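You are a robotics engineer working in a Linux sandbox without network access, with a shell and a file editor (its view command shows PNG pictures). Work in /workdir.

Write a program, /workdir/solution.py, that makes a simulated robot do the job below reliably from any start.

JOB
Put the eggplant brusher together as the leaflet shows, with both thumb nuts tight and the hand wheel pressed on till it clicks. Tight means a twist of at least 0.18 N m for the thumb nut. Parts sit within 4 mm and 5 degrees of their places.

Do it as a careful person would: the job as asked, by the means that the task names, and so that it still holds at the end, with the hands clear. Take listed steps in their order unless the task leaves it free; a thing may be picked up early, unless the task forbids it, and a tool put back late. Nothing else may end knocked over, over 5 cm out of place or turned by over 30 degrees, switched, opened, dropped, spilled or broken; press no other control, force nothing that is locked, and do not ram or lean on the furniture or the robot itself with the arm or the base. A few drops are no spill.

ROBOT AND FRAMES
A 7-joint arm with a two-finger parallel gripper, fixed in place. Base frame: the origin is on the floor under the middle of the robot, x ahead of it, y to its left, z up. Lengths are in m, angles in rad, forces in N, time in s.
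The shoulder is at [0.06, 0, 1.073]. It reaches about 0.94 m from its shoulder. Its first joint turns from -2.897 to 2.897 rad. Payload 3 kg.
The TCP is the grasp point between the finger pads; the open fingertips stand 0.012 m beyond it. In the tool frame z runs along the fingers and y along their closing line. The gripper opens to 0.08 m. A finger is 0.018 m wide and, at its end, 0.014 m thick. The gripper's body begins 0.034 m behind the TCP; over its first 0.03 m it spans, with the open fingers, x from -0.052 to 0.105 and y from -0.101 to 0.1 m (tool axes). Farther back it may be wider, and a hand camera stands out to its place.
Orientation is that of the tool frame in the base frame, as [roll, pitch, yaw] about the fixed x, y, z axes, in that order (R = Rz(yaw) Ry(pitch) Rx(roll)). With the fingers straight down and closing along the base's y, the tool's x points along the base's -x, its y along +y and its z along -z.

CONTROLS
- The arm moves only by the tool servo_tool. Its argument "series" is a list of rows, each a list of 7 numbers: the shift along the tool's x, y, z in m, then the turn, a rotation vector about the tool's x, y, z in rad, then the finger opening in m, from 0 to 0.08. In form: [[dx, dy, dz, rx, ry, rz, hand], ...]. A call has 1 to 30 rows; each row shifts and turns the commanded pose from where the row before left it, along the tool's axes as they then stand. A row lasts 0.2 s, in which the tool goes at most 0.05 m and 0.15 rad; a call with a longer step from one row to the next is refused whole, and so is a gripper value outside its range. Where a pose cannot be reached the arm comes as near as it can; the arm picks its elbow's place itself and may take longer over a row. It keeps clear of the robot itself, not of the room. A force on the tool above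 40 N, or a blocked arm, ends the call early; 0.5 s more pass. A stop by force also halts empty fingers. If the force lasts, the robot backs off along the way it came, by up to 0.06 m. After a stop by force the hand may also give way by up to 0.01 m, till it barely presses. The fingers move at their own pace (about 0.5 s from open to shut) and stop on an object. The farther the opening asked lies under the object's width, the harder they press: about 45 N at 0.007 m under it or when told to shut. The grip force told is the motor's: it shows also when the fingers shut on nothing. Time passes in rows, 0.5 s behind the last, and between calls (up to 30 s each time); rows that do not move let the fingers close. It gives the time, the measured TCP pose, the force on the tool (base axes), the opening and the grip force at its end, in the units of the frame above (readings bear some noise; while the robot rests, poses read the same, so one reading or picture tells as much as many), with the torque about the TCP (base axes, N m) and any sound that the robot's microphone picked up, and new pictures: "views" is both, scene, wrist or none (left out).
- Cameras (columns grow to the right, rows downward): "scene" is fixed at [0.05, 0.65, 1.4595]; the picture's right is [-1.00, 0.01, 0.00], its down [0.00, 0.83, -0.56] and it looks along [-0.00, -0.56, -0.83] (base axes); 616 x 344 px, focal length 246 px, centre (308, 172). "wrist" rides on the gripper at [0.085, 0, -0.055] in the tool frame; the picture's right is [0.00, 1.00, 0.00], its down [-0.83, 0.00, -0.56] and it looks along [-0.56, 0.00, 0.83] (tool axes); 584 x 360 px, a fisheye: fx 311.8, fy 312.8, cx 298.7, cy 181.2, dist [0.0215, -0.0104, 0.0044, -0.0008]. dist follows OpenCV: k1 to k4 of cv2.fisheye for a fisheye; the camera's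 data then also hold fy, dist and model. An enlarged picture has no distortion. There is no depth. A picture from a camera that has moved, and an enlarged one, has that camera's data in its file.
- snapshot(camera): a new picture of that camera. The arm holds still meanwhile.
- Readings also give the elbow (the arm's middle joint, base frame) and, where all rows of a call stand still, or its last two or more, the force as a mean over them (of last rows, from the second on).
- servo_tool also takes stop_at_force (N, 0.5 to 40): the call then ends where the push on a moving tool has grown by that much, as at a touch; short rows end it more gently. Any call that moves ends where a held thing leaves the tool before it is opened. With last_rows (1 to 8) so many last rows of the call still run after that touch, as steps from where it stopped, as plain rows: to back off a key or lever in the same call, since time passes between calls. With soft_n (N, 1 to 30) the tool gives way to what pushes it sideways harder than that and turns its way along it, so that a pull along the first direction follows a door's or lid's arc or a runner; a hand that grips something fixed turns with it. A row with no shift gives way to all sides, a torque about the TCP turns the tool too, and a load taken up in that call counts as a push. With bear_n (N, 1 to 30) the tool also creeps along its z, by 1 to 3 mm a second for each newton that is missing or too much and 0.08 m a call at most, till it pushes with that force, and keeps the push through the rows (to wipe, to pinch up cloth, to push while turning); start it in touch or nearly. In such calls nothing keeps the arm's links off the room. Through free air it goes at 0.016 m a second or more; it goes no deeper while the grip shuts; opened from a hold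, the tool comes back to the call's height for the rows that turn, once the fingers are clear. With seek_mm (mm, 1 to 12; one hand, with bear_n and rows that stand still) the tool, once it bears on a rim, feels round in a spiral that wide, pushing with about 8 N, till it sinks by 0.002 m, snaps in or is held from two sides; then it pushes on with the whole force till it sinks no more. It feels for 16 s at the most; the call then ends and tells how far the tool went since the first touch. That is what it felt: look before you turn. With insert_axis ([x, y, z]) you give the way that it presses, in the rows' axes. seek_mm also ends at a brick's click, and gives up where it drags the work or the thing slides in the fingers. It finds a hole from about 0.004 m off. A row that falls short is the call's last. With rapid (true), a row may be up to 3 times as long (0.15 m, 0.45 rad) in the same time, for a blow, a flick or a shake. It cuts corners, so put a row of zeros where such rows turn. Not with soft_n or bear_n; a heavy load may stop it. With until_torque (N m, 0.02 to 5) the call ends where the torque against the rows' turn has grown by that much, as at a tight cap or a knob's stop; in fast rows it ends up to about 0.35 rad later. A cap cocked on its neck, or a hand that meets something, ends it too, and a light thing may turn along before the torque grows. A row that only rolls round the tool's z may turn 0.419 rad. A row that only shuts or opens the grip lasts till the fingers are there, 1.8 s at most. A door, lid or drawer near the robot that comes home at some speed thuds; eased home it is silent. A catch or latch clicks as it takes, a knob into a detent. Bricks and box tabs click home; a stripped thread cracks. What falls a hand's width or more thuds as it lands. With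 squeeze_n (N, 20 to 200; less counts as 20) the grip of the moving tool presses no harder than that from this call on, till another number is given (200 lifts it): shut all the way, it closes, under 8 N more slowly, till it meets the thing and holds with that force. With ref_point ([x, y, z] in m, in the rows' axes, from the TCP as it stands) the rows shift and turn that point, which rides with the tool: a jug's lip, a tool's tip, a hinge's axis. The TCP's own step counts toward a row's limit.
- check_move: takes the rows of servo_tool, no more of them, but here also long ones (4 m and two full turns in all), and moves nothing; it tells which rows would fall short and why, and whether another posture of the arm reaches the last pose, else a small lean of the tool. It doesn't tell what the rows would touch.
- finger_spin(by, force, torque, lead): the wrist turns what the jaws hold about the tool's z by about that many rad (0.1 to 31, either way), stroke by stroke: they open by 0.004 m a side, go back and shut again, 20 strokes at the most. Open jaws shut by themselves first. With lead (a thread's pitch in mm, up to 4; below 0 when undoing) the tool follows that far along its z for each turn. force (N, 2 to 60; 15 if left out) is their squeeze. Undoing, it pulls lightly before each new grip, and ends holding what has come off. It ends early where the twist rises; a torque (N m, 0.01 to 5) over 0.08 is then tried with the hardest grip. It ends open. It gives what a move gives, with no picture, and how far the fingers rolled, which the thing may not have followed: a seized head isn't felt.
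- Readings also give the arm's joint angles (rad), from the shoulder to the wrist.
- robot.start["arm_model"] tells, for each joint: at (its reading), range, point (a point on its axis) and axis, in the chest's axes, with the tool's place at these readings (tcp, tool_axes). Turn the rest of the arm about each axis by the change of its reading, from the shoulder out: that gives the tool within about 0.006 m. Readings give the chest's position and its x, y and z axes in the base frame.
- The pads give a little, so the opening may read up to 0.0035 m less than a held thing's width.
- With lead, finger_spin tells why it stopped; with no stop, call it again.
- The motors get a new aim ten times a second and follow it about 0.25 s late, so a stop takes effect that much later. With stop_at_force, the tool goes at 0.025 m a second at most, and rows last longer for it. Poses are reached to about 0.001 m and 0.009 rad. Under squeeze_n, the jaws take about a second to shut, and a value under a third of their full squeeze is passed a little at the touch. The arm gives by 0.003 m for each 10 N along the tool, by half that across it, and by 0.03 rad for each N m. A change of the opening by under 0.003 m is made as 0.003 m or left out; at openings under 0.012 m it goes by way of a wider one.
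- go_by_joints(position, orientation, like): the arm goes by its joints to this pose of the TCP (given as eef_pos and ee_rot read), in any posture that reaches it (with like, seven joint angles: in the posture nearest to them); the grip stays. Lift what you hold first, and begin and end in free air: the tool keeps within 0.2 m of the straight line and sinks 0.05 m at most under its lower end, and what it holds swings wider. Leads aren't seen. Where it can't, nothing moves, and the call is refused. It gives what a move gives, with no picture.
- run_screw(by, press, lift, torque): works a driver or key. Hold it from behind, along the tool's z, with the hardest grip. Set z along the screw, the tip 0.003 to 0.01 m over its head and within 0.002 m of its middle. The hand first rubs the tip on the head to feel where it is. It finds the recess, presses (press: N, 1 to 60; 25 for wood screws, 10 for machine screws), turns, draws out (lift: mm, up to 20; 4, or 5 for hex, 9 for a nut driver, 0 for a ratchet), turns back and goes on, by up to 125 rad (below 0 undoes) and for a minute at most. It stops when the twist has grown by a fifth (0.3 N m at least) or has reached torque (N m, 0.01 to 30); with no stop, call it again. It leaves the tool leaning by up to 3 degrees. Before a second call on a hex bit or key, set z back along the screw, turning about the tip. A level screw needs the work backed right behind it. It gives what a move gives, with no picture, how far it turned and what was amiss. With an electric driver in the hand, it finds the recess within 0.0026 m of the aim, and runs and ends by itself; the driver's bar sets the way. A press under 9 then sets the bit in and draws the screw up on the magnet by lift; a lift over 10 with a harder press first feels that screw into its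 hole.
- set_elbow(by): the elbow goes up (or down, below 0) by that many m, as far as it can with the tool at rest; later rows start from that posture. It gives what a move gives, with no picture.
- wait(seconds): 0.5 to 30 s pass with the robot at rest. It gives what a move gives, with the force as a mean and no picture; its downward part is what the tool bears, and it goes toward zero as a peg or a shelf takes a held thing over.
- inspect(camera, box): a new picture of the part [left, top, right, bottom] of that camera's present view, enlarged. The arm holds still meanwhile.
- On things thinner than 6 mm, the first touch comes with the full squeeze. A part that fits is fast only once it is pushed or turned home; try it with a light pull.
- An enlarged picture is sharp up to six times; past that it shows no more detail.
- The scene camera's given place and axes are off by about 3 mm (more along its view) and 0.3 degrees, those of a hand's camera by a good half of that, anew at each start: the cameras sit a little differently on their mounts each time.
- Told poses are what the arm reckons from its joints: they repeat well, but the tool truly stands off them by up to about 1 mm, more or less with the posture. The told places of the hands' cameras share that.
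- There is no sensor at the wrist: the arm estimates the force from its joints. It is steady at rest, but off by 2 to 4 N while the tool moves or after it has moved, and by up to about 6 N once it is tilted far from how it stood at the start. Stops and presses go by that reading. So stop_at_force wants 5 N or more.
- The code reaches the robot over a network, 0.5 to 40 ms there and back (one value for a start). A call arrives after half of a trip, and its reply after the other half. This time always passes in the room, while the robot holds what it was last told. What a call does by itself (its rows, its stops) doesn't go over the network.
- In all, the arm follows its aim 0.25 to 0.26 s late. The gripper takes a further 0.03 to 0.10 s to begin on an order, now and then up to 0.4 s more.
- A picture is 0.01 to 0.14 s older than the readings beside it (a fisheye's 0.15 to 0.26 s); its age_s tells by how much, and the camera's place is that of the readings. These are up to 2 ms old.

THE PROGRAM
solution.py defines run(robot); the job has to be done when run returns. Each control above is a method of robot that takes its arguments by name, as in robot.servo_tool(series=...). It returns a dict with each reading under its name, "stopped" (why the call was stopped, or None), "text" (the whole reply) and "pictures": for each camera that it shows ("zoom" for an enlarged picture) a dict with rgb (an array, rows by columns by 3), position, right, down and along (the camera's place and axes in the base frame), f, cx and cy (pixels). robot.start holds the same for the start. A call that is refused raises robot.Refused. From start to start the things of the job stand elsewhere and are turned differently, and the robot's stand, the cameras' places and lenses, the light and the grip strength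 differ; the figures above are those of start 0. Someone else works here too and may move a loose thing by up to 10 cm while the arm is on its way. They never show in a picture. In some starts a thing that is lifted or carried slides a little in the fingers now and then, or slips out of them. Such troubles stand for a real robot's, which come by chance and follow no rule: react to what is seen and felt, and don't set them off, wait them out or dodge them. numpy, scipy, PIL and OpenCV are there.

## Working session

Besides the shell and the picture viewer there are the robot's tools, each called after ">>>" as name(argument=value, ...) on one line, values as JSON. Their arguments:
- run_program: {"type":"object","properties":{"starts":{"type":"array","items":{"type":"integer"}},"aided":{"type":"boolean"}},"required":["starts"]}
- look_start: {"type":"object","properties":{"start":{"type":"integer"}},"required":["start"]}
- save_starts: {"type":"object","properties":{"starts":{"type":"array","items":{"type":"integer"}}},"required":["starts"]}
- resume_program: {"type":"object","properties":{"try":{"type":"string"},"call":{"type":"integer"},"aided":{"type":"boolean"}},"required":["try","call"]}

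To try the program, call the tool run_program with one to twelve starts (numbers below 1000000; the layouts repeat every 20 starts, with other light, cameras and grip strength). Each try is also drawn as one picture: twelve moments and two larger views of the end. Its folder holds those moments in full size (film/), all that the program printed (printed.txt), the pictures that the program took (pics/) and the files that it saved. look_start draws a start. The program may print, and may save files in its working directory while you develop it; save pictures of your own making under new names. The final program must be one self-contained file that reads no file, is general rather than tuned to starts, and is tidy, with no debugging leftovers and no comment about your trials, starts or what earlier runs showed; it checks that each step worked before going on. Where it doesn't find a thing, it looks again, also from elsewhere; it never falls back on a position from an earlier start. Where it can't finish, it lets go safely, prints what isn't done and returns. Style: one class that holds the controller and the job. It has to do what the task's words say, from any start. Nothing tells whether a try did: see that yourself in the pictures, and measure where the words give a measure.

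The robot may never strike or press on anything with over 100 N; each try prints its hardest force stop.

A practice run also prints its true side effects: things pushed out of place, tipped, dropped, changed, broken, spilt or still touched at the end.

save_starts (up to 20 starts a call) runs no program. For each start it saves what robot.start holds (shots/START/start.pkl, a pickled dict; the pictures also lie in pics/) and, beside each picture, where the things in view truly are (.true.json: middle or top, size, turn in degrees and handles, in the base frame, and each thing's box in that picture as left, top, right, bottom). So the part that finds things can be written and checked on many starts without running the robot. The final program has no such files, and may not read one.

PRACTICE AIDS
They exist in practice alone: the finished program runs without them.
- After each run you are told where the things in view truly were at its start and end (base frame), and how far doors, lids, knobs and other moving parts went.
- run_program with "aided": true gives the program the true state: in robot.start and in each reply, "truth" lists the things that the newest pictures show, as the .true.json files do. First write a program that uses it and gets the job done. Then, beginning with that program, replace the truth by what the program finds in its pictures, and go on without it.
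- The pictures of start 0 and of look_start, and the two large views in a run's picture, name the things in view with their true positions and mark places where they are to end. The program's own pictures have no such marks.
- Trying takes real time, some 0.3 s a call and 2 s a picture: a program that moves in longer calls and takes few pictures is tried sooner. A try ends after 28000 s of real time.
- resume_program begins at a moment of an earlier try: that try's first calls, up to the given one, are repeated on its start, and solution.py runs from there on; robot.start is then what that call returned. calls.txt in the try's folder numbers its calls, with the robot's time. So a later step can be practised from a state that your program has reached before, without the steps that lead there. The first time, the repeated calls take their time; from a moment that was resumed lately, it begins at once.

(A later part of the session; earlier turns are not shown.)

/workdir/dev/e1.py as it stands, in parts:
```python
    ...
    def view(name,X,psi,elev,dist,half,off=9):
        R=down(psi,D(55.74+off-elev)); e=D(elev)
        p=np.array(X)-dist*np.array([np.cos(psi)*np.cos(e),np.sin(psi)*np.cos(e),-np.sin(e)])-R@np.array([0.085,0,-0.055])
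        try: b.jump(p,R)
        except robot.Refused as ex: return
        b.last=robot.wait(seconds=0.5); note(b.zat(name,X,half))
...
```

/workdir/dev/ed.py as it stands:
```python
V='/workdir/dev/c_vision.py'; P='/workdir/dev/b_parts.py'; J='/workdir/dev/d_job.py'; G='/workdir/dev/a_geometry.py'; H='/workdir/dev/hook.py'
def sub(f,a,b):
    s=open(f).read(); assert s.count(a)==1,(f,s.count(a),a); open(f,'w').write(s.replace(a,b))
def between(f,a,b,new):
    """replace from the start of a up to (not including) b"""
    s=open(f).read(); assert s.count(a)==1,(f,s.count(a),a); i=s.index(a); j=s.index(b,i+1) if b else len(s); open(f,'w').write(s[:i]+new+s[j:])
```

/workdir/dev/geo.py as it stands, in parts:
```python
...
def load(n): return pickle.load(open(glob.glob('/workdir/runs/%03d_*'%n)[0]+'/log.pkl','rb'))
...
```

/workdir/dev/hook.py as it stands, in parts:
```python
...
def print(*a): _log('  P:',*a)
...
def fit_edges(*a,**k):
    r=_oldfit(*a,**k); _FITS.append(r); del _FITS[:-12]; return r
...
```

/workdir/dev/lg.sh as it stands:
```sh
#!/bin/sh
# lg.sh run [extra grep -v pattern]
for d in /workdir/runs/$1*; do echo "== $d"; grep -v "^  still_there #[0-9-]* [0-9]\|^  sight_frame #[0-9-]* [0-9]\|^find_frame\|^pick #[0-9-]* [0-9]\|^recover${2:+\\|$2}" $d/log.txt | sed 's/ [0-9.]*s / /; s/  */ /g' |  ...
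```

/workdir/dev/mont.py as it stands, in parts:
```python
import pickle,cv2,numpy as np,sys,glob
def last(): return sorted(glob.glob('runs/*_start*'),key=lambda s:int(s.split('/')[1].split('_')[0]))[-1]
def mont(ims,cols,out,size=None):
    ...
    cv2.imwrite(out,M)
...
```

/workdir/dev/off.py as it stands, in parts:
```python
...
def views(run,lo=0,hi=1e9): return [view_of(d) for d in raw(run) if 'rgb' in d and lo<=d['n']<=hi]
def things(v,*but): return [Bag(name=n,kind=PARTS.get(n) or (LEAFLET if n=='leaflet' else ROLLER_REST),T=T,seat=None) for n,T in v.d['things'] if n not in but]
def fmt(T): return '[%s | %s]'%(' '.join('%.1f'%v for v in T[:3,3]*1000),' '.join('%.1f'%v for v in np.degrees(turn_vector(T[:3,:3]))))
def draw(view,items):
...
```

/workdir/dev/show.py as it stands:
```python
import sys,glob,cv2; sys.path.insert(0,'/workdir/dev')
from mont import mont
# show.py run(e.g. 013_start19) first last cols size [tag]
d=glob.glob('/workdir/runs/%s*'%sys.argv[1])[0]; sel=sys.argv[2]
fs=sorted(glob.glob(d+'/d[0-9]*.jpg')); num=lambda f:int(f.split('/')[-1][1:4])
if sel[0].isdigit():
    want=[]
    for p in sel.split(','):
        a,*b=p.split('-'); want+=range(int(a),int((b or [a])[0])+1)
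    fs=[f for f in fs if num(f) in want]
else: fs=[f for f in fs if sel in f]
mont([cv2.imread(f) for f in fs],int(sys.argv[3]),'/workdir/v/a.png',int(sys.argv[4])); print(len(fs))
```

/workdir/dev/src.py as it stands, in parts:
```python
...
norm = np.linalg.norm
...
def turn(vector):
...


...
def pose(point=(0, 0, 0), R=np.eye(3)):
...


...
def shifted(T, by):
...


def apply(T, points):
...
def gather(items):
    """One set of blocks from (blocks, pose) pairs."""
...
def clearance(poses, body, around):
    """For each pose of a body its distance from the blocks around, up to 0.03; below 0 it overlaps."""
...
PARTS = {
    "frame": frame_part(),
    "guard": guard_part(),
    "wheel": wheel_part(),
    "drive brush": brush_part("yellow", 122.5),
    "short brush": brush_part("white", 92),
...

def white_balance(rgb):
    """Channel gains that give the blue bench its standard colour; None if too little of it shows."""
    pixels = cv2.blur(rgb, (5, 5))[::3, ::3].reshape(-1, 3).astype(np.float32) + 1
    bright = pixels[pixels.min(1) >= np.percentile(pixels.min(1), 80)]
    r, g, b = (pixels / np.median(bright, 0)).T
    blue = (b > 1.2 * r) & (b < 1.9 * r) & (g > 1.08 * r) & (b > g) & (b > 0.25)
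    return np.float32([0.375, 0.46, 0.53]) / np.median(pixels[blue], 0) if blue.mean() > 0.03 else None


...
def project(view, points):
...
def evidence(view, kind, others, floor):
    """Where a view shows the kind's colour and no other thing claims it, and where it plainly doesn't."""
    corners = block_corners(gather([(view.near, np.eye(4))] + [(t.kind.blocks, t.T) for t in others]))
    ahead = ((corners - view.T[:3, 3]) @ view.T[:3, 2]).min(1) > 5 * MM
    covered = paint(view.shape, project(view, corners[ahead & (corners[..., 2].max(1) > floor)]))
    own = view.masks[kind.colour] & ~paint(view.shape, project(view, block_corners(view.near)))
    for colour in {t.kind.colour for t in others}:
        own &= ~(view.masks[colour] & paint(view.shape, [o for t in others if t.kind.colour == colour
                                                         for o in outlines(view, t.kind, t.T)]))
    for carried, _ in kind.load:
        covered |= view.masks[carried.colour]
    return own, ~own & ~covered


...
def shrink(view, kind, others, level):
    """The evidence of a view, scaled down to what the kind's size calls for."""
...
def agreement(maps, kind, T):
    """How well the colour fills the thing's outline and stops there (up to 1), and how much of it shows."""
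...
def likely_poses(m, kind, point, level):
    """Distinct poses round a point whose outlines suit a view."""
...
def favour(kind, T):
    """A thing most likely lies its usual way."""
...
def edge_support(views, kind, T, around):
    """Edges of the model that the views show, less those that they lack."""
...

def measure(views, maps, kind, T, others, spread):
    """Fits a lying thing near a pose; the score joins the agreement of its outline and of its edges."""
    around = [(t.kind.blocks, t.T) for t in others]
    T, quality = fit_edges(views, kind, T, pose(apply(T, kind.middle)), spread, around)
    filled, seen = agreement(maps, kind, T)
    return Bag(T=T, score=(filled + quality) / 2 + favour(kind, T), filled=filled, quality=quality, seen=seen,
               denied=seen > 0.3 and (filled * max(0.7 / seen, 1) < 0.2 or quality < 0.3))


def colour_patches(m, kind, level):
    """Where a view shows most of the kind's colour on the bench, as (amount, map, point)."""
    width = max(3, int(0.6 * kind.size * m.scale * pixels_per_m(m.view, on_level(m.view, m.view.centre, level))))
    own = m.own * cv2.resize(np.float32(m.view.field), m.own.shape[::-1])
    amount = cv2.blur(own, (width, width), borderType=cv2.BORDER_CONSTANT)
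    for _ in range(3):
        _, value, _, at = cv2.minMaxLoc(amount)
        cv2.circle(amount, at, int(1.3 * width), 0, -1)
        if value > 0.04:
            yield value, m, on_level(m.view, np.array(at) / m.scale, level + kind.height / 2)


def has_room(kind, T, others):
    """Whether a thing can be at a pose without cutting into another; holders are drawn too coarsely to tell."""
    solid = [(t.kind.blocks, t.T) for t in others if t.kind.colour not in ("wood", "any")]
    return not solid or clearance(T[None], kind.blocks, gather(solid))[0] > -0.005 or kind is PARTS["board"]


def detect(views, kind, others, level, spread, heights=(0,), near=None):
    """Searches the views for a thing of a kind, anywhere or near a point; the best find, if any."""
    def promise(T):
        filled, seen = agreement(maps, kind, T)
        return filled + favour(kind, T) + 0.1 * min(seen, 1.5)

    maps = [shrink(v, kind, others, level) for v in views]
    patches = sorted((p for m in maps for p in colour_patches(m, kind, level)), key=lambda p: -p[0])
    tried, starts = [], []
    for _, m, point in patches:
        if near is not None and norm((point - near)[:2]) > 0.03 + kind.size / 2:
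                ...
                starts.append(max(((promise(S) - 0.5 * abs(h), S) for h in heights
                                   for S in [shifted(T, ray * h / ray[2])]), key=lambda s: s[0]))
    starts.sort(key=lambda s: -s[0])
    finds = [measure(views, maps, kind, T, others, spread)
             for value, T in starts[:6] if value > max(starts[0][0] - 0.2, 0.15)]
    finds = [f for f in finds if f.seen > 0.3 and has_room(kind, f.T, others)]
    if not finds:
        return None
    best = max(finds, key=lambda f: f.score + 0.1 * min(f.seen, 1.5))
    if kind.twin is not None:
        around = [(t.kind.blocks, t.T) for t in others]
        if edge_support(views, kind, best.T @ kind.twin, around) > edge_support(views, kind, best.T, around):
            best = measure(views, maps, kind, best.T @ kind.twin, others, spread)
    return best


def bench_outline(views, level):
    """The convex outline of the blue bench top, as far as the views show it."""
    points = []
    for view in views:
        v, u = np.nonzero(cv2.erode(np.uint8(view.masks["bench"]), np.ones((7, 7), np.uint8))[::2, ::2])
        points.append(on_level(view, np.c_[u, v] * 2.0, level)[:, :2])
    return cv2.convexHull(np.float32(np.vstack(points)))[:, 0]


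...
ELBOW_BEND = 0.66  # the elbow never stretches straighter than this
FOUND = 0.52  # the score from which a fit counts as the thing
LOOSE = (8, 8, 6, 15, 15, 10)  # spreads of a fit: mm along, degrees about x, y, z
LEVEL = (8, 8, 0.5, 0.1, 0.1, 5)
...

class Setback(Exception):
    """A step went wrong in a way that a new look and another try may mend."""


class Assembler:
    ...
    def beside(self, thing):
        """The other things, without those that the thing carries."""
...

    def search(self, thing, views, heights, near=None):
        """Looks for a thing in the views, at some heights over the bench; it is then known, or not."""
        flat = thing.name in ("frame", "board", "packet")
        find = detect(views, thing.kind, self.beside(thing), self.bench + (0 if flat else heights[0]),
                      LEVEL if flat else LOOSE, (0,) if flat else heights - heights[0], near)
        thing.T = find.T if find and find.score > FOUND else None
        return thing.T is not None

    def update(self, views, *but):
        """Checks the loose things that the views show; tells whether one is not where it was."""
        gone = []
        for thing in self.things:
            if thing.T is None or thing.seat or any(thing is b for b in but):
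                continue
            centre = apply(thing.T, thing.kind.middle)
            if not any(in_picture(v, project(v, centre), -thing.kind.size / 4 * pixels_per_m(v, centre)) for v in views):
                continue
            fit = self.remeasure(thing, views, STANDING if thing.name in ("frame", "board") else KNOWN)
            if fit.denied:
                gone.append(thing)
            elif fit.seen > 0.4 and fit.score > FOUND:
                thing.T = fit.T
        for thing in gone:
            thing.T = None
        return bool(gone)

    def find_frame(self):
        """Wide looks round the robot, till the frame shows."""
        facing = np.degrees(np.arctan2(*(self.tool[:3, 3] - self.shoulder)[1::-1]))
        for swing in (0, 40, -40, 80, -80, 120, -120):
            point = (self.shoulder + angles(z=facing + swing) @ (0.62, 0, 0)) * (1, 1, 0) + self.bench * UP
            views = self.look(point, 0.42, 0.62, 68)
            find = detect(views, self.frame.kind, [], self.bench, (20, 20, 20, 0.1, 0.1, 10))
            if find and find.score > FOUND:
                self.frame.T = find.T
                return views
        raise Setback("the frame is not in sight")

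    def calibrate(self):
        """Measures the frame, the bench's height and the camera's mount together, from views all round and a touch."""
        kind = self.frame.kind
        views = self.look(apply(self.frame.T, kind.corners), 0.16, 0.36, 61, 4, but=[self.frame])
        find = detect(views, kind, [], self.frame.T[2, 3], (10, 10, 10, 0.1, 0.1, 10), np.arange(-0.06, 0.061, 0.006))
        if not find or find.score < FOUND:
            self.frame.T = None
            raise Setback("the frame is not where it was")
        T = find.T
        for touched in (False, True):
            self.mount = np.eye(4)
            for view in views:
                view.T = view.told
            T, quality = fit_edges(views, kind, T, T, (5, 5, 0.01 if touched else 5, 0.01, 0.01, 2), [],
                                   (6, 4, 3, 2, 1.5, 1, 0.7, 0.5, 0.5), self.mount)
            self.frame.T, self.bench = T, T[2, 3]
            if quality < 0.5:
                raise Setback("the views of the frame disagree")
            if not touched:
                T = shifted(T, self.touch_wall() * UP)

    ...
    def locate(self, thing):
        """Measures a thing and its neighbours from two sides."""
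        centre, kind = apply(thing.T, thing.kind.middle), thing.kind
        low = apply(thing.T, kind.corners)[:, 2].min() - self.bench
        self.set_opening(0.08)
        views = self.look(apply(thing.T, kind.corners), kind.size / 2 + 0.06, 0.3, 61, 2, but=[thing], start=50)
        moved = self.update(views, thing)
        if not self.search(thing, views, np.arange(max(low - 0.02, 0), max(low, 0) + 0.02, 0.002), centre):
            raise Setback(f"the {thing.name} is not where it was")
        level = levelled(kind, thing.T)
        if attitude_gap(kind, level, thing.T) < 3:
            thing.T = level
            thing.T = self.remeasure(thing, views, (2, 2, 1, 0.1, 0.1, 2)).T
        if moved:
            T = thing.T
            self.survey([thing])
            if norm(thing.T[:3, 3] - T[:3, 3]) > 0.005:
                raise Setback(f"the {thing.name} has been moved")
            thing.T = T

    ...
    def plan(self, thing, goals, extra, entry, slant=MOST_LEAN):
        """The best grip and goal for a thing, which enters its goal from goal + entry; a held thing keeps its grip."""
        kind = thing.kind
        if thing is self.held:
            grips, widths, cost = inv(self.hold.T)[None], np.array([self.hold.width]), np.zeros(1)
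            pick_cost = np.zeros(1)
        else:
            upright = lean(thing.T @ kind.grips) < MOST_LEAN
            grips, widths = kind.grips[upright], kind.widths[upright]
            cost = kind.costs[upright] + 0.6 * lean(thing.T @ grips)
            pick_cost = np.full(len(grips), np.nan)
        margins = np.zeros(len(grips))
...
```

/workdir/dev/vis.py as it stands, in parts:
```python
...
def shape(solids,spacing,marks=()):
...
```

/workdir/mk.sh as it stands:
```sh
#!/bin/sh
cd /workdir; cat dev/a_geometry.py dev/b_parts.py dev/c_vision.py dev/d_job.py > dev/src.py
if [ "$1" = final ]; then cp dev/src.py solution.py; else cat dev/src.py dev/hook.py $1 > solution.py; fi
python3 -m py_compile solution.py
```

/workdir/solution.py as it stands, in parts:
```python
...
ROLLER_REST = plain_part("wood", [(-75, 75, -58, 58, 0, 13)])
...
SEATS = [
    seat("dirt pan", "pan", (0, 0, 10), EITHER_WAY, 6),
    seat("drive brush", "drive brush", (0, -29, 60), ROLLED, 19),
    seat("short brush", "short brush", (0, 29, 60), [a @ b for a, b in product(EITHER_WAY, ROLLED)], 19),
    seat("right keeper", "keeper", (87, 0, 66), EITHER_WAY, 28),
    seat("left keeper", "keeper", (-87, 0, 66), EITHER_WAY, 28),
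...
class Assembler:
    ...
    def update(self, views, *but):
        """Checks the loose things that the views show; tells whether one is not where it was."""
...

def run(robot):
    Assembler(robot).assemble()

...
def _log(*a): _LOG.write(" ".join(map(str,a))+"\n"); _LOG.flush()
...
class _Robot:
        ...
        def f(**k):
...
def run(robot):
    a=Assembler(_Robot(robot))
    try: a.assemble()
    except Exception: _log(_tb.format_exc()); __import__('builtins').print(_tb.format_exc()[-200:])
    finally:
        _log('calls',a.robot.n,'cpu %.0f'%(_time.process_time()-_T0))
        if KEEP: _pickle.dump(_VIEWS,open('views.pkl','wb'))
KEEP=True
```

>>> run_program(starts=[0], aided=true)

```text
start 0: the program ran to its end; ended at 349 s after 227 calls; force stops 0; side effects: none; picture: runs/021_start0/film.png
truly, at the start (base frame, m): brusher frame middle [0.619, 0.464, 0.791], turned -39.0 degrees; dirt pan middle [0.76, 0.333, 0.751], turned -47.0 degrees; drive brush middle [0.412, 0.652, 0.769], turned -38.0 degrees; short brush middle [0.456, 0.597, 0.769], turned -38.0 degrees; bearing keeper middle [0.379, 0.475, 0.75], turned -150.0 degrees; bearing keeper middle [0.446, 0.394, 0.758], turned 15.0 degrees; splash guard middle [0.579, 0.31, 0.79], turned -48.0 degrees; thumb nut middle [0.477, 0.246, 0.748], turned 149.0 degrees; thumb nut middle [0.543, 0.3, 0.756], turned -164.0 degrees; hand wheel middle [0.625, 0.207, 0.775], turned -138.0 degrees; fittings board middle [0.541, 0.306, 0.752], turned -48.0 degrees
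truly, at the end (base frame, m): brusher frame middle [0.619, 0.463, 0.791], turned -39.0 degrees; dirt pan middle [0.62, 0.464, 0.761], turned 141.0 degrees; drive brush middle [0.614, 0.43, 0.801], turned -129.0 degrees; short brush middle [0.638, 0.486, 0.801], turned 51.0 degrees; bearing keeper middle [0.379, 0.475, 0.75], turned -150.0 degrees; bearing keeper middle [0.446, 0.394, 0.758], turned 15.0 degrees; splash guard middle [0.579, 0.31, 0.79], turned -48.0 degrees; thumb nut middle [0.477, 0.246, 0.748], turned 149.0 degrees; thumb nut middle [0.543, 0.3, 0.756], turned -164.0 degrees; seed packet middle [0.347, 0.706, 0.749], turned -48.0 degrees; brown mailer right lid wing middle [0.261, 0.866, 0.741], turned to 0.0 degrees (shut 90.0, open 0.0); mailer leaflet middle [0.411, 1.079, 0.873], turned -45.0 degrees; brown mailer right back ear middle [0.21, 0.805, 0.741], turned to 0.0 degrees (shut 90.0, open 0.0); roller rest middle [0.428, 0.619, 0.747], turned -38.0 degrees
truly, parts that move: brown mailer right inner wall turns from 90 (shut) to 0 (open) degrees: -0 at the start, -0 to -0 on the way, -0 at the end; brown mailer right wall top turns from 90 (shut) to 0 (open) degrees: -0 at the start, -0 to -0 on the way, -0 at the end; brown mailer right back ear turns from 90 (shut) to 0 (open) degrees: 0 at the start, 0 to 0 on the way, 0 at the end; brown mailer right lid wing turns from 90 (shut) to 0 (open) degrees: 0 at the start, 0 to 0 on the way, 0 at the end; brown mailer right outer wall turns from 90 (shut) to 0 (open) degrees: -0 at the start, -0 to -0 on the way, -0 at the end; brown mailer right front ear turns from 90 (shut) to 0 (open) degrees: -0 at the start, -0 to -0 on the way, -0 at the end
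```

```bash
cd /workdir && dev/lg.sh 021 "check_hold" 400 | head -100
```

```text
== /workdir/runs/021_start0
calibrate #3-22 bench 0.7404 mount [0.5 -2.3 -1.4 | 0.1 0.0 -0.0] err [-0.2 0.4 0.4]
survey #22-32 fra:0 gua:2 boa:8 whe:1 dri:1 sho:1 pan:2 kee:1 kee:1 nut:1 nut:1 pac:1 pac:0 d3
locate #32-39 pan tilt 0.0 z -1.0 err [-0.6 1.2 -0.6] d5
plan_seat #39-39 pan cost 12 lean 0/0 at [ 0. 44. 20.] margin 12.0/8.0
insert #53-66 short -1.0 force [0.0, -0.9, 3.0]
confirm #69-76 dirt pan [-0.1 0.7 -0.7 | 0.1 0.0 0.0] q0.99 f0.80 seen 1.95 d14
locate #76-83 drive brush tilt 0.0 z 28.3 err [-1. -0. -0.3] d16
plan_seat #83-83 drive brush cost 2 lean 0/0 at [0. 0. 3.] margin 8.0/8.0
insert #97-110 short 0.9 force [-0.1, -0.4, 2.4]
confirm #113-120 drive brush [1.1 0.2 -0.0 | -0.0 0.2 0.0] q0.89 f0.87 seen 1.99 d25
locate #120-127 short brush tilt 0.0 z 28.2 err [-1. 1. -0.5] d27
plan_seat #127-127 short brush cost 16 lean 0/0 at [0. 0. 3.] margin 12.0/3.6
insert #141-154 short 0.8 force [-0.8, -1.3, 3.8]
 remeasure #164-164 DENIED short brush f-0.34 q0.92 seen 1.91
confirm #157-164 SETBACK the short brush does not sit in its place
 short brush [0.1 -0.4 0.4 | 0.0 0.1 0.1] q0.92 f-0.34 seen 1.91 d36
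 P: the short brush does not sit in its place
 remeasure #171-171 DENIED keeper f0.19 q0.83 seen 1.00
locate #164-171 SETBACK the short brush is not where it was
 P: the short brush is not where it was
survey #171-199 SETBACK not found: short brush
 P: not found: short brush
survey #199-227 SETBACK not found: short brush
 P: not found: short brush
calls 227 cpu 53
```

```bash
cd /workdir && python3 - <<'E'
exec(open('/workdir/dev/ed.py').read())
sub(V,'    return own, ~own & ~covered','    return own, ~view.masks[kind.colour] & ~covered')
sub(V,'(filled * max(0.7 / seen, 1) < 0.2 or quality < 0.3)','(filled * max(0.7 / seen, 1) < 0.2 and quality < 0.6 or quality < 0.3)')
E
cat > dev/t6.py <<'E'
exec(open('/workdir/dev/off.py').read())
ims=[]
for run,lo,hi,name,lev in (('021',165,171,'keeper',0.75),('021',158,164,'short brush',0.79),('019_start210',33,46,'keeper',0.75)):
  for v in views(run,lo,hi):
    own,lack=evidence(v,PARTS[name],things(v,name),lev)
    m=v.rgb[:,:,::-1].copy(); m[own]=m[own]//2+np.uint8((0,0,127)); m[~own&~lack]//=3; ims.append(m)
mont(ims,4,'/workdir/v/a.png',380)
E
python3 dev/t6.py
```

```text
(no output)
```

View /workdir/v/a.png

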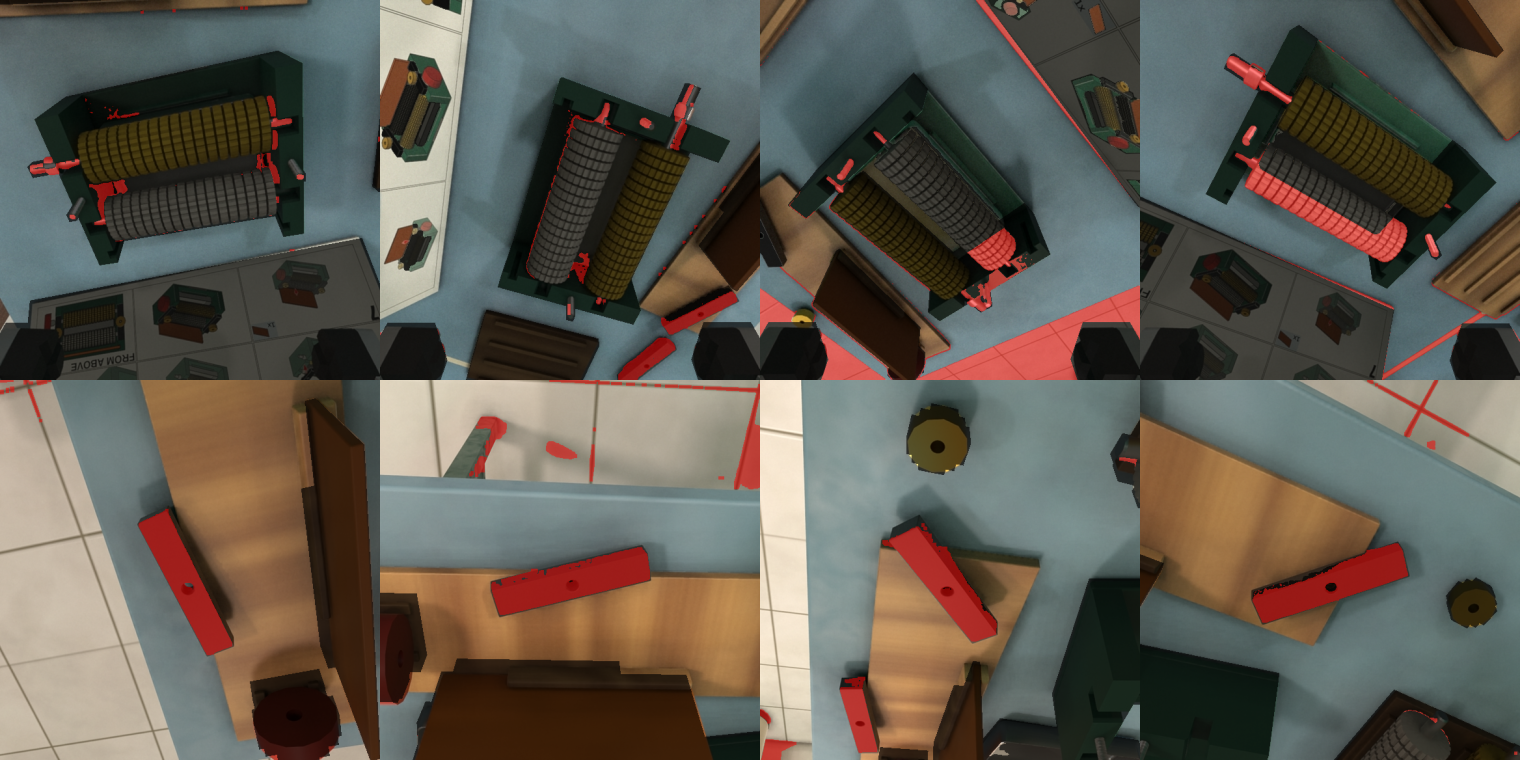

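```bash
cd /workdir && python3 - <<'E'
exec(open('/workdir/dev/ed.py').read())
sub(H,'def run(robot):','''_oldfp=Assembler.fit_part
def _fp(s,seat):
    if KEEP and not s.held:
        d={k:getattr(s,k) for k in('mount','bench','outline','centre','gains','camera','arm','chest','shoulder','lens','aim','opening')}
        d['things']=[(t.T,t.seat and t.seat.name,t.home,t.dropped) for t in s.things]; d['leaflet']=s.leaflet.T; d['fixtures']=[f.T for f in s.fixtures]; d['n']=s.robot.n
        d['overview']=[Bag(T=v.T,f=v.f,centre=v.centre,shape=v.shape,masks={'bench':v.masks['bench']}) for v in s.overview]
        _pickle.dump(d,open('state_%d.pkl'%s.robot.n,'wb'))
    _log('--- %s try %d at #%d'%(seat.name,s.tries,s.robot.n))
    if not any(t.seat is seat for t in s.things): return _oldfp(s,seat)
Assembler.fit_part=_fp
def _resume(robot,path):
    d=_pickle.load(open(path,'rb')); robot.start=dict(robot.start); robot.start.setdefault('arm_model',d['arm']); robot.start['pictures']={'wrist':d['lens']}; robot.start.setdefault('chest position',d['chest'])
    a=Assembler(robot); robot.n=d.pop('n')
    for t,(T,seat,home,dropped) in zip(a.things,d.pop('things')):
        t.T,t.home,t.dropped=T,home,dropped; t.seat=next((x for x in SEATS if x.name==seat),None)
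        if t.seat: a.frame.kind.load.append((t.kind,home))
    a.leaflet.T=d.pop('leaflet'); a.fixtures=[Bag(name='roller rest',kind=ROLLER_REST,T=T) for T in d.pop('fixtures')]
    vars(a).update(d); a.set_up=lambda:None; return a
RESUME=None
def run(robot):''')
sub(H,'a=Assembler(_Robot(robot))','a=_resume(_Robot(robot),RESUME) if RESUME else Assembler(_Robot(robot))')
E
cat > rs.sh <<'E'
#!/bin/sh
# rs.sh run call [extra]
cd /workdir; ./mk.sh $3; echo "
RESUME='$(ls -d /workdir/runs/$1* | head -1)/state_$2.pkl'" >> solution.py
E
chmod +x rs.sh; ./mk.sh
```

```text
(no output)
```

>>> run_program(starts=[0], aided=true)

```text
start 0: the program ran to its end; ended at 171 s after 105 calls; force stops 0; side effects: none; picture: runs/022_start0/film.png
truly, at the start (base frame, m): brusher frame middle [0.619, 0.464, 0.791], turned -39.0 degrees; dirt pan middle [0.76, 0.333, 0.751], turned -47.0 degrees; drive brush middle [0.412, 0.652, 0.769], turned -38.0 degrees; short brush middle [0.456, 0.597, 0.769], turned -38.0 degrees; bearing keeper middle [0.379, 0.475, 0.75], turned -150.0 degrees; bearing keeper middle [0.446, 0.394, 0.758], turned 15.0 degrees; splash guard middle [0.579, 0.31, 0.79], turned -48.0 degrees; thumb nut middle [0.477, 0.246, 0.748], turned 149.0 degrees; thumb nut middle [0.543, 0.3, 0.756], turned -164.0 degrees; hand wheel middle [0.625, 0.207, 0.775], turned -138.0 degrees; fittings board middle [0.541, 0.306, 0.752], turned -48.0 degrees
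truly, at the end (base frame, m): brusher frame middle [0.619, 0.464, 0.791], turned -39.0 degrees; dirt pan middle [0.608, 0.446, 0.793], turned 167.0 degrees; drive brush middle [0.412, 0.652, 0.769], turned -38.0 degrees; short brush middle [0.456, 0.597, 0.769], turned -38.0 degrees; bearing keeper middle [0.379, 0.475, 0.75], turned -150.0 degrees; bearing keeper middle [0.446, 0.394, 0.758], turned 15.0 degrees; splash guard middle [0.579, 0.31, 0.79], turned -48.0 degrees; thumb nut middle [0.477, 0.246, 0.748], turned 149.0 degrees; thumb nut middle [0.543, 0.3, 0.756], turned -164.0 degrees; hand wheel middle [0.625, 0.207, 0.775], turned -138.0 degrees; fittings board middle [0.541, 0.306, 0.752], turned -48.0 degrees; roller rest middle [0.428, 0.619, 0.747], turned -38.0 degrees; brusher leaflet middle [0.796, 0.642, 0.873], turned -35.0 degrees
truly, parts that move: brown mailer right inner wall turns from 90 (shut) to 0 (open) degrees: -0 at the start, -0 to -0 on the way, -0 at the end
```

```bash
cd /workdir && dev/lg.sh 022 "check_hold" 400 | tail -n +14 | head -100
```

```text
--- dirt pan try 2 at #71
survey #71-81 fra:1 gua:2 boa:8 whe:1 dri:1 sho:2 pan:15 kee:1 kee:2 nut:2 nut:0 pac:1 pac:129 d16
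locate #81-88 SETBACK the pan is not where it was
 P: the pan is not where it was
--- dirt pan try 3 at #88
survey #88-98 fra:0 gua:1 boa:8 whe:1 dri:1 sho:2 pan:25 kee:2 kee:2 nut:2 nut:1 pac:1 pac:1 d21
locate #98-105 SETBACK the pan is not where it was
 P: the pan is not where it was
calls 105 cpu 29
```

```bash
cd /workdir && head -24 runs/022_start0/log.txt | tail -n +4 | cut -c1-250; python3 dev/show.py 022 6-13 4 400
```

```text
--- dirt pan try 0 at #32
locate #32-39 0.9s pan tilt 0.0 z -1.0 err [-0.7  1.1 -0.8] d5
plan_seat #39-39 0.3s pan cost 13 lean 0/0 at [ 0. 44. 20.] margin 12.0/8.0
  still_there #42-44 0.1s [-0.3 0.5 -0.1 | 0.0 -0.1 0.0]q0.96 f0.93 seen 0.98 d6
  still_there #46-48 0.1s [0.1 0.0 -0.1 | 0.0 0.0 0.2]q0.84 f0.71 seen 0.89 d7
  check_hold #51-53 0.3s gap 2.5 loose [-0.1 0.5 0.1 | -0.5 -0.3 -0.2] q0.88 firm [0.0 0.4 0.1 | -0.0 0.0 -0.0] q0.68 d8
pick #39-53 0.5s 
   #54 go_by_joints STOP the held thing left the tool; the commanded pose is now the measured one
insert #53-54 SETBACK the pan slipped out of the fingers
  P: the pan slipped out of the fingers
recover #54-54 0.0s 
--- dirt pan try 1 at #54
survey #54-64 2.8s fra:1 gua:1 boa:8 whe:1 dri:2 sho:1 pan:5 kee:1 kee:2 nut:2 nut:0 pac:0 pac:1 d11
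locate #64-71 SETBACK the pan is not where it was
  P: the pan is not where it was
recover #71-71 0.0s 
--- dirt pan try 2 at #71
survey #71-81 2.7s fra:1 gua:2 boa:8 whe:1 dri:1 sho:2 pan:15 kee:1 kee:2 nut:2 nut:0 pac:1 pac:129 d16
locate #81-88 SETBACK the pan is not where it was
  P: the pan is not where it was
recover #88-88 0.0s 
8
```

View /workdir/v/a.png

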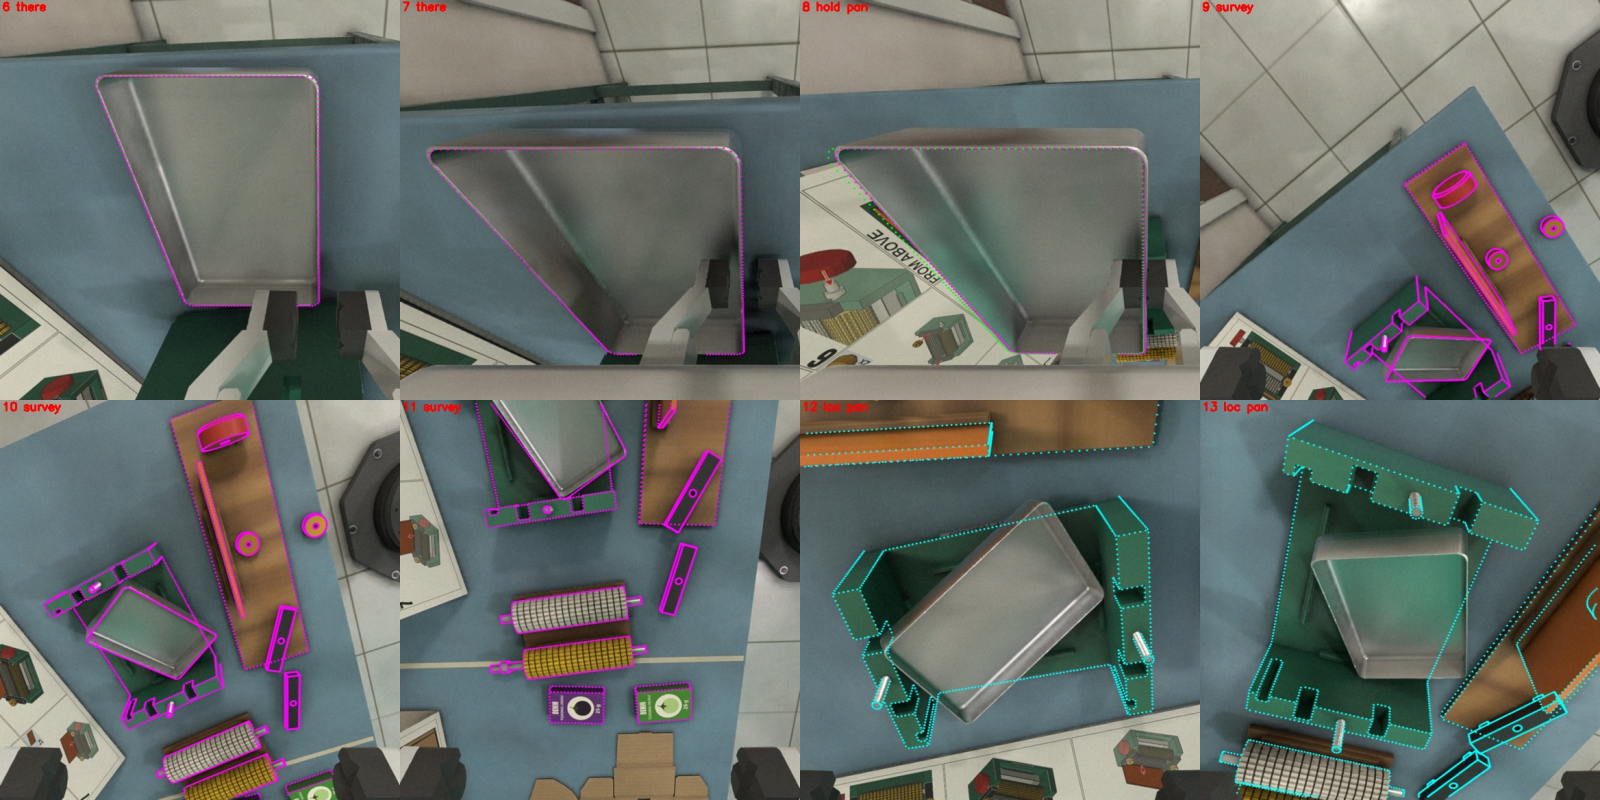

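```bash
cd /workdir && python3 - <<'E'
exec(open('/workdir/dev/ed.py').read())
sub(V,'''def detect(views,''','''def merit(fit):
    return fit.score + 0.1 * min(fit.seen, 1.5)


def jostle(views, maps, kind, best, others, rounds):
    """Improves a poor fit by trying poses all round it, for a thing may have come to rest at any slant."""
    chance = np.random.default_rng(0)
    for _ in range(rounds):
        if best.quality > 0.78 and best.score > 0.7:
            break
        middle, scale = apply(best.T, kind.middle), chance.uniform(0.3, 1)
        trials = [pose(middle + chance.normal(0, 0.1 * scale * kind.size, 3), turn(chance.normal(0, 0.35 * scale, 3)))
                  @ shifted(best.T, -middle) for _ in range(6)]
        fit = measure(views, maps, kind, max(trials, key=lambda T: agreement(maps, kind, T)[0]), others, FREE)
        if merit(fit) > merit(best) and has_room(kind, fit.T, others):
            best = fit
    return best


def detect(views,''')
sub(V,'heights=(0,), near=None):','heights=(0,), near=None, rounds=0):')
sub(V,'''    best = max(finds, key=lambda f: f.score + 0.1 * min(f.seen, 1.5))
''','''    best = jostle(views, maps, kind, max(finds, key=merit), others, rounds)
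''')
between(J,'LOOSE = (8','class Setback','''

''')
sub(V,'''def white_balance(rgb):''','''FREE = (15, 15, 15, 20, 20, 20)  # spreads of a fit: mm along, degrees about x, y, z
LOOSE = (8, 8, 6, 15, 15, 10)
LEVEL = (8, 8, 0.5, 0.1, 0.1, 5)
KNOWN = (2, 2, 1, 2, 2, 2)
STANDING = (2, 2, 0.1, 0.05, 0.05, 1)


def white_balance(rgb):''')
E
cat > dev/t6.py <<'E'
exec(open('/workdir/dev/off.py').read())
ims=[]; kind=PARTS['pan']
for lo,hi,l0 in ((55,64,0),(65,71,0.0),(82,88,0),(99,105,0)):
    V=views('022',lo,hi); t=time.time()
    f=detect(V,kind,things(V[-1],'pan'),0.7404+l0,LOOSE,np.arange(0,0.1,0.004),np.array([0.608,0.446,0.79]),80)
    print(f and (fmt(f.T),np.round(apply(f.T,kind.middle),3),'s %.2f f %.2f q %.2f'%(f.score,f.filled,f.quality)),time.time()-t)
    if f: ims+=[draw(v,[(kind,f.T,(255,0,255))]) for v in V[:2]]
mont(ims,4,'/workdir/v/a.png',380)
E
python3 dev/t6.py
```

```text
('[611.2 444.9 781.3 | -7.8 -22.7 -14.0]', array([0.607, 0.447, 0.791]), 's 0.79 f 0.61 q 0.98') 0.7958362102508545
None 0.7391729354858398
None 0.8478591442108154
None 0.9130427837371826
```

```bash
cd /workdir && python3 - <<'E'
exec(open('/workdir/dev/ed.py').read())
between(V,'def measure(','def colour_patches','''def has_room(kind, T, others):
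    """Whether a thing can be at a pose without cutting into another; holders are drawn too coarsely to tell."""
    solid = [(t.kind.blocks, t.T) for t in others if t.kind.colour not in ("wood", "any")]
    return not solid or kind.colour == "wood" or clearance(T[None], kind.blocks, gather(solid))[0] > -0.005


def measure(views, maps, kind, T, others, spread):
    """Fits a lying thing near a pose; the score joins the agreement of its outline and of its edges."""
    around = [(t.kind.blocks, t.T) for t in others]
    T, quality = fit_edges(views, kind, T, pose(apply(T, kind.middle)), spread, around)
    filled, seen = agreement(maps, kind, T)
    return Bag(T=T, score=(filled + quality) / 2 + favour(kind, T), filled=filled, quality=quality, seen=seen,
               denied=seen > 0.3 and (filled * max(0.7 / seen, 1) < 0.2 and quality < 0.6 or quality < 0.3))


''')
between(V,'def has_room(kind, T, others):\n    """Whether a thing can be at a pose without cutting into another; holders are drawn too coarsely to tell."""\n    solid = [(t.kind.blocks, t.T) for t in others if t.kind.colour not in ("wood", "any")]\n    return not solid or clearance','def bench_outline','''def merit(fit, kind, others):
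    return fit.score + 0.1 * min(fit.seen, 1.5) - 0.3 * (not has_room(kind, fit.T, others))


def jostle(views, maps, kind, best, others, rounds):
    """Improves a poor fit by trying poses all round it, for a thing may have come to rest at any slant."""
    chance = np.random.default_rng(0)
    for _ in range(rounds):
        if best.quality > 0.78 and merit(best, kind, others) > 0.8:
            break
        middle, scale = apply(best.T, kind.middle), chance.uniform(0.3, 1)
        trials = [pose(middle + chance.normal(0, 0.1 * scale * kind.size, 3), turn(chance.normal(0, 0.35 * scale, 3)))
                  @ shifted(best.T, -middle) for _ in range(6)]
        fit = measure(views, maps, kind, max(trials, key=lambda T: agreement(maps, kind, T)[0]), others, FREE)
        best = max(best, fit, key=lambda f: merit(f, kind, others))
    return best


def detect(views, kind, others, level, spread, heights=(0,), guess=None, rounds=0):
    """Searches the views for a thing of a kind, anywhere or near a guess of its pose; the best find, if any."""
    def promise(T):
        filled, seen = agreement(maps, kind, T)
        return filled + favour(kind, T) + 0.1 * min(seen, 1.5)

    maps = [shrink(v, kind, others, level) for v in views]
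    patches = sorted((p for m in maps for p in colour_patches(m, kind, level)), key=lambda p: -p[0])
    tried, starts = [], []
    for _, m, point in patches:
        if guess is not None and norm((point - apply(guess, kind.middle))[:2]) > 0.03 + kind.size / 2:
            continue
        if len(tried) == 6 or sum(norm(point - p) < kind.size / 2 for p in tried) > 1:
            continue
        tried.append(point)
        for T in likely_poses(m, kind, point, level):
            u, v = np.clip(project(m.view, apply(T, kind.middle)), 0, np.array(m.view.shape[::-1]) - 1).astype(int)
            if m.view.field[v, u]:
                ray = m.view.T[:3, 3] - apply(T, kind.middle)
                starts.append(max(((promise(S) - 0.5 * abs(h), S) for h in heights
                                   for S in [shifted(T, ray * h / ray[2])]), key=lambda s: s[0]))
    starts.sort(key=lambda s: -s[0])
    starts = [T for value, T in starts[:6] if value > max(starts[0][0] - 0.2, 0.15)] + [guess] * (guess is not None)
    if not starts:
        return None
    best = max((measure(views, maps, kind, T, others, spread) for T in starts), key=lambda f: merit(f, kind, others))
    best = jostle(views, maps, kind, best, others, rounds)
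    if kind.twin is not None:
        around = [(t.kind.blocks, t.T) for t in others]
        if edge_support(views, kind, best.T @ kind.twin, around) > edge_support(views, kind, best.T, around):
            best = measure(views, maps, kind, best.T @ kind.twin, others, spread)
    return best if best.score > FOUND and best.seen > 0.3 and has_room(kind, best.T, others) else None


''')
sub(J,'''FOUND = 0.52  # the score from which a fit counts as the thing
''','')
sub(V,'''FREE = (15''','''FOUND = 0.52  # the score from which a fit counts as the thing
FREE = (15''')
between(J,'    def search(self','    def update','''    def search(self, thing, views, heights, guess=None):
        """Looks for a thing in the views, at some heights over the bench; it is then known, or not."""
        flat = thing.name in ("frame", "board", "packet")
        find = detect(views, thing.kind, self.beside(thing), self.bench + (0 if flat else heights[0]),
                      LEVEL if flat else LOOSE, (0,) if flat else heights - heights[0], guess, 80 * thing.dropped)
        thing.T = find.T if find else None
        return thing.T is not None

''')
sub(J,'if find and find.score > FOUND:','if find:')
sub(J,'if not find or find.score < FOUND:','if not find:')
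sub(J,'''        centre, kind = apply(thing.T, thing.kind.middle), thing.kind
        low =''','''        kind = thing.kind
        low =''')
sub(J,'0.002), centre):','0.002), thing.T):')
E
sed -i 's/np.array(\[0.608,0.446,0.79\]),80/None,80/' dev/t6.py; python3 dev/t6.py; ./mk.sh
```

```text
('[611.2 444.9 781.3 | -7.8 -22.7 -14.0]', array([0.607, 0.447, 0.791]), 's 0.79 f 0.61 q 0.98') 1.9575142860412598
('[611.6 445.2 780.9 | -10.1 -22.2 -14.3]', array([0.608, 0.448, 0.791]), 's 0.62 f 0.33 q 0.91') 6.366724014282227
('[611.1 444.6 781.5 | -32.3 13.1 162.3]', array([0.607, 0.447, 0.792]), 's 0.78 f 0.62 q 0.94') 2.2687060832977295
('[412.5 223.8 732.1 | -4.3 9.4 140.8]', array([0.412, 0.225, 0.743]), 's 0.70 f 0.54 q 0.76') 3.620668649673462
```

>>> run_program(starts=[0], aided=true)

```text
start 0: the program ran to its end; ended at 1097 s after 544 calls; force stops 0; side effects: none; picture: runs/023_start0/film.png
truly, at the start (base frame, m): brusher frame middle [0.619, 0.464, 0.791], turned -39.0 degrees; dirt pan middle [0.76, 0.333, 0.751], turned -47.0 degrees; drive brush middle [0.412, 0.652, 0.769], turned -38.0 degrees; short brush middle [0.456, 0.597, 0.769], turned -38.0 degrees; bearing keeper middle [0.379, 0.475, 0.75], turned -150.0 degrees; bearing keeper middle [0.446, 0.394, 0.758], turned 15.0 degrees; splash guard middle [0.579, 0.31, 0.79], turned -48.0 degrees; thumb nut middle [0.477, 0.246, 0.748], turned 149.0 degrees; thumb nut middle [0.543, 0.3, 0.756], turned -164.0 degrees; hand wheel middle [0.625, 0.207, 0.775], turned -138.0 degrees; fittings board middle [0.541, 0.306, 0.752], turned -48.0 degrees
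truly, at the end (base frame, m): brusher frame middle [0.619, 0.463, 0.791], turned -39.0 degrees; dirt pan middle [0.619, 0.464, 0.761], turned -39.0 degrees; drive brush middle [0.612, 0.432, 0.801], turned -129.0 degrees; short brush middle [0.638, 0.486, 0.801], turned 51.0 degrees; bearing keeper middle [0.551, 0.518, 0.817], turned -38.0 degrees; bearing keeper middle [0.687, 0.41, 0.817], turned 142.0 degrees; splash guard middle [0.657, 0.51, 0.812], turned -38.0 degrees; thumb nut middle [0.687, 0.409, 0.835], turned 8.0 degrees; thumb nut middle [0.551, 0.518, 0.835], turned -69.0 degrees; hand wheel middle [0.692, 0.368, 0.801], turned -129.0 degrees; brusher leaflet middle [0.796, 0.642, 0.873], turned -35.0 degrees; fittings board middle [0.541, 0.306, 0.752], turned -48.0 degrees; roller rest middle [0.428, 0.619, 0.747], turned -38.0 degrees
truly, parts that move: brown mailer right inner wall turns from 90 (shut) to 0 (open) degrees: -0 at the start, -0 to -0 on the way, -0 at the end; brown mailer right wall top turns from 90 (shut) to 0 (open) degrees: -0 at the start, -0 to -0 on the way, -0 at the end; brown mailer right back ear turns from 90 (shut) to 0 (open) degrees: 0 at the start, 0 to 0 on the way, 0 at the end; brown mailer right outer wall turns from 90 (shut) to 0 (open) degrees: -0 at the start, -0 to -0 on the way, -0 at the end
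```

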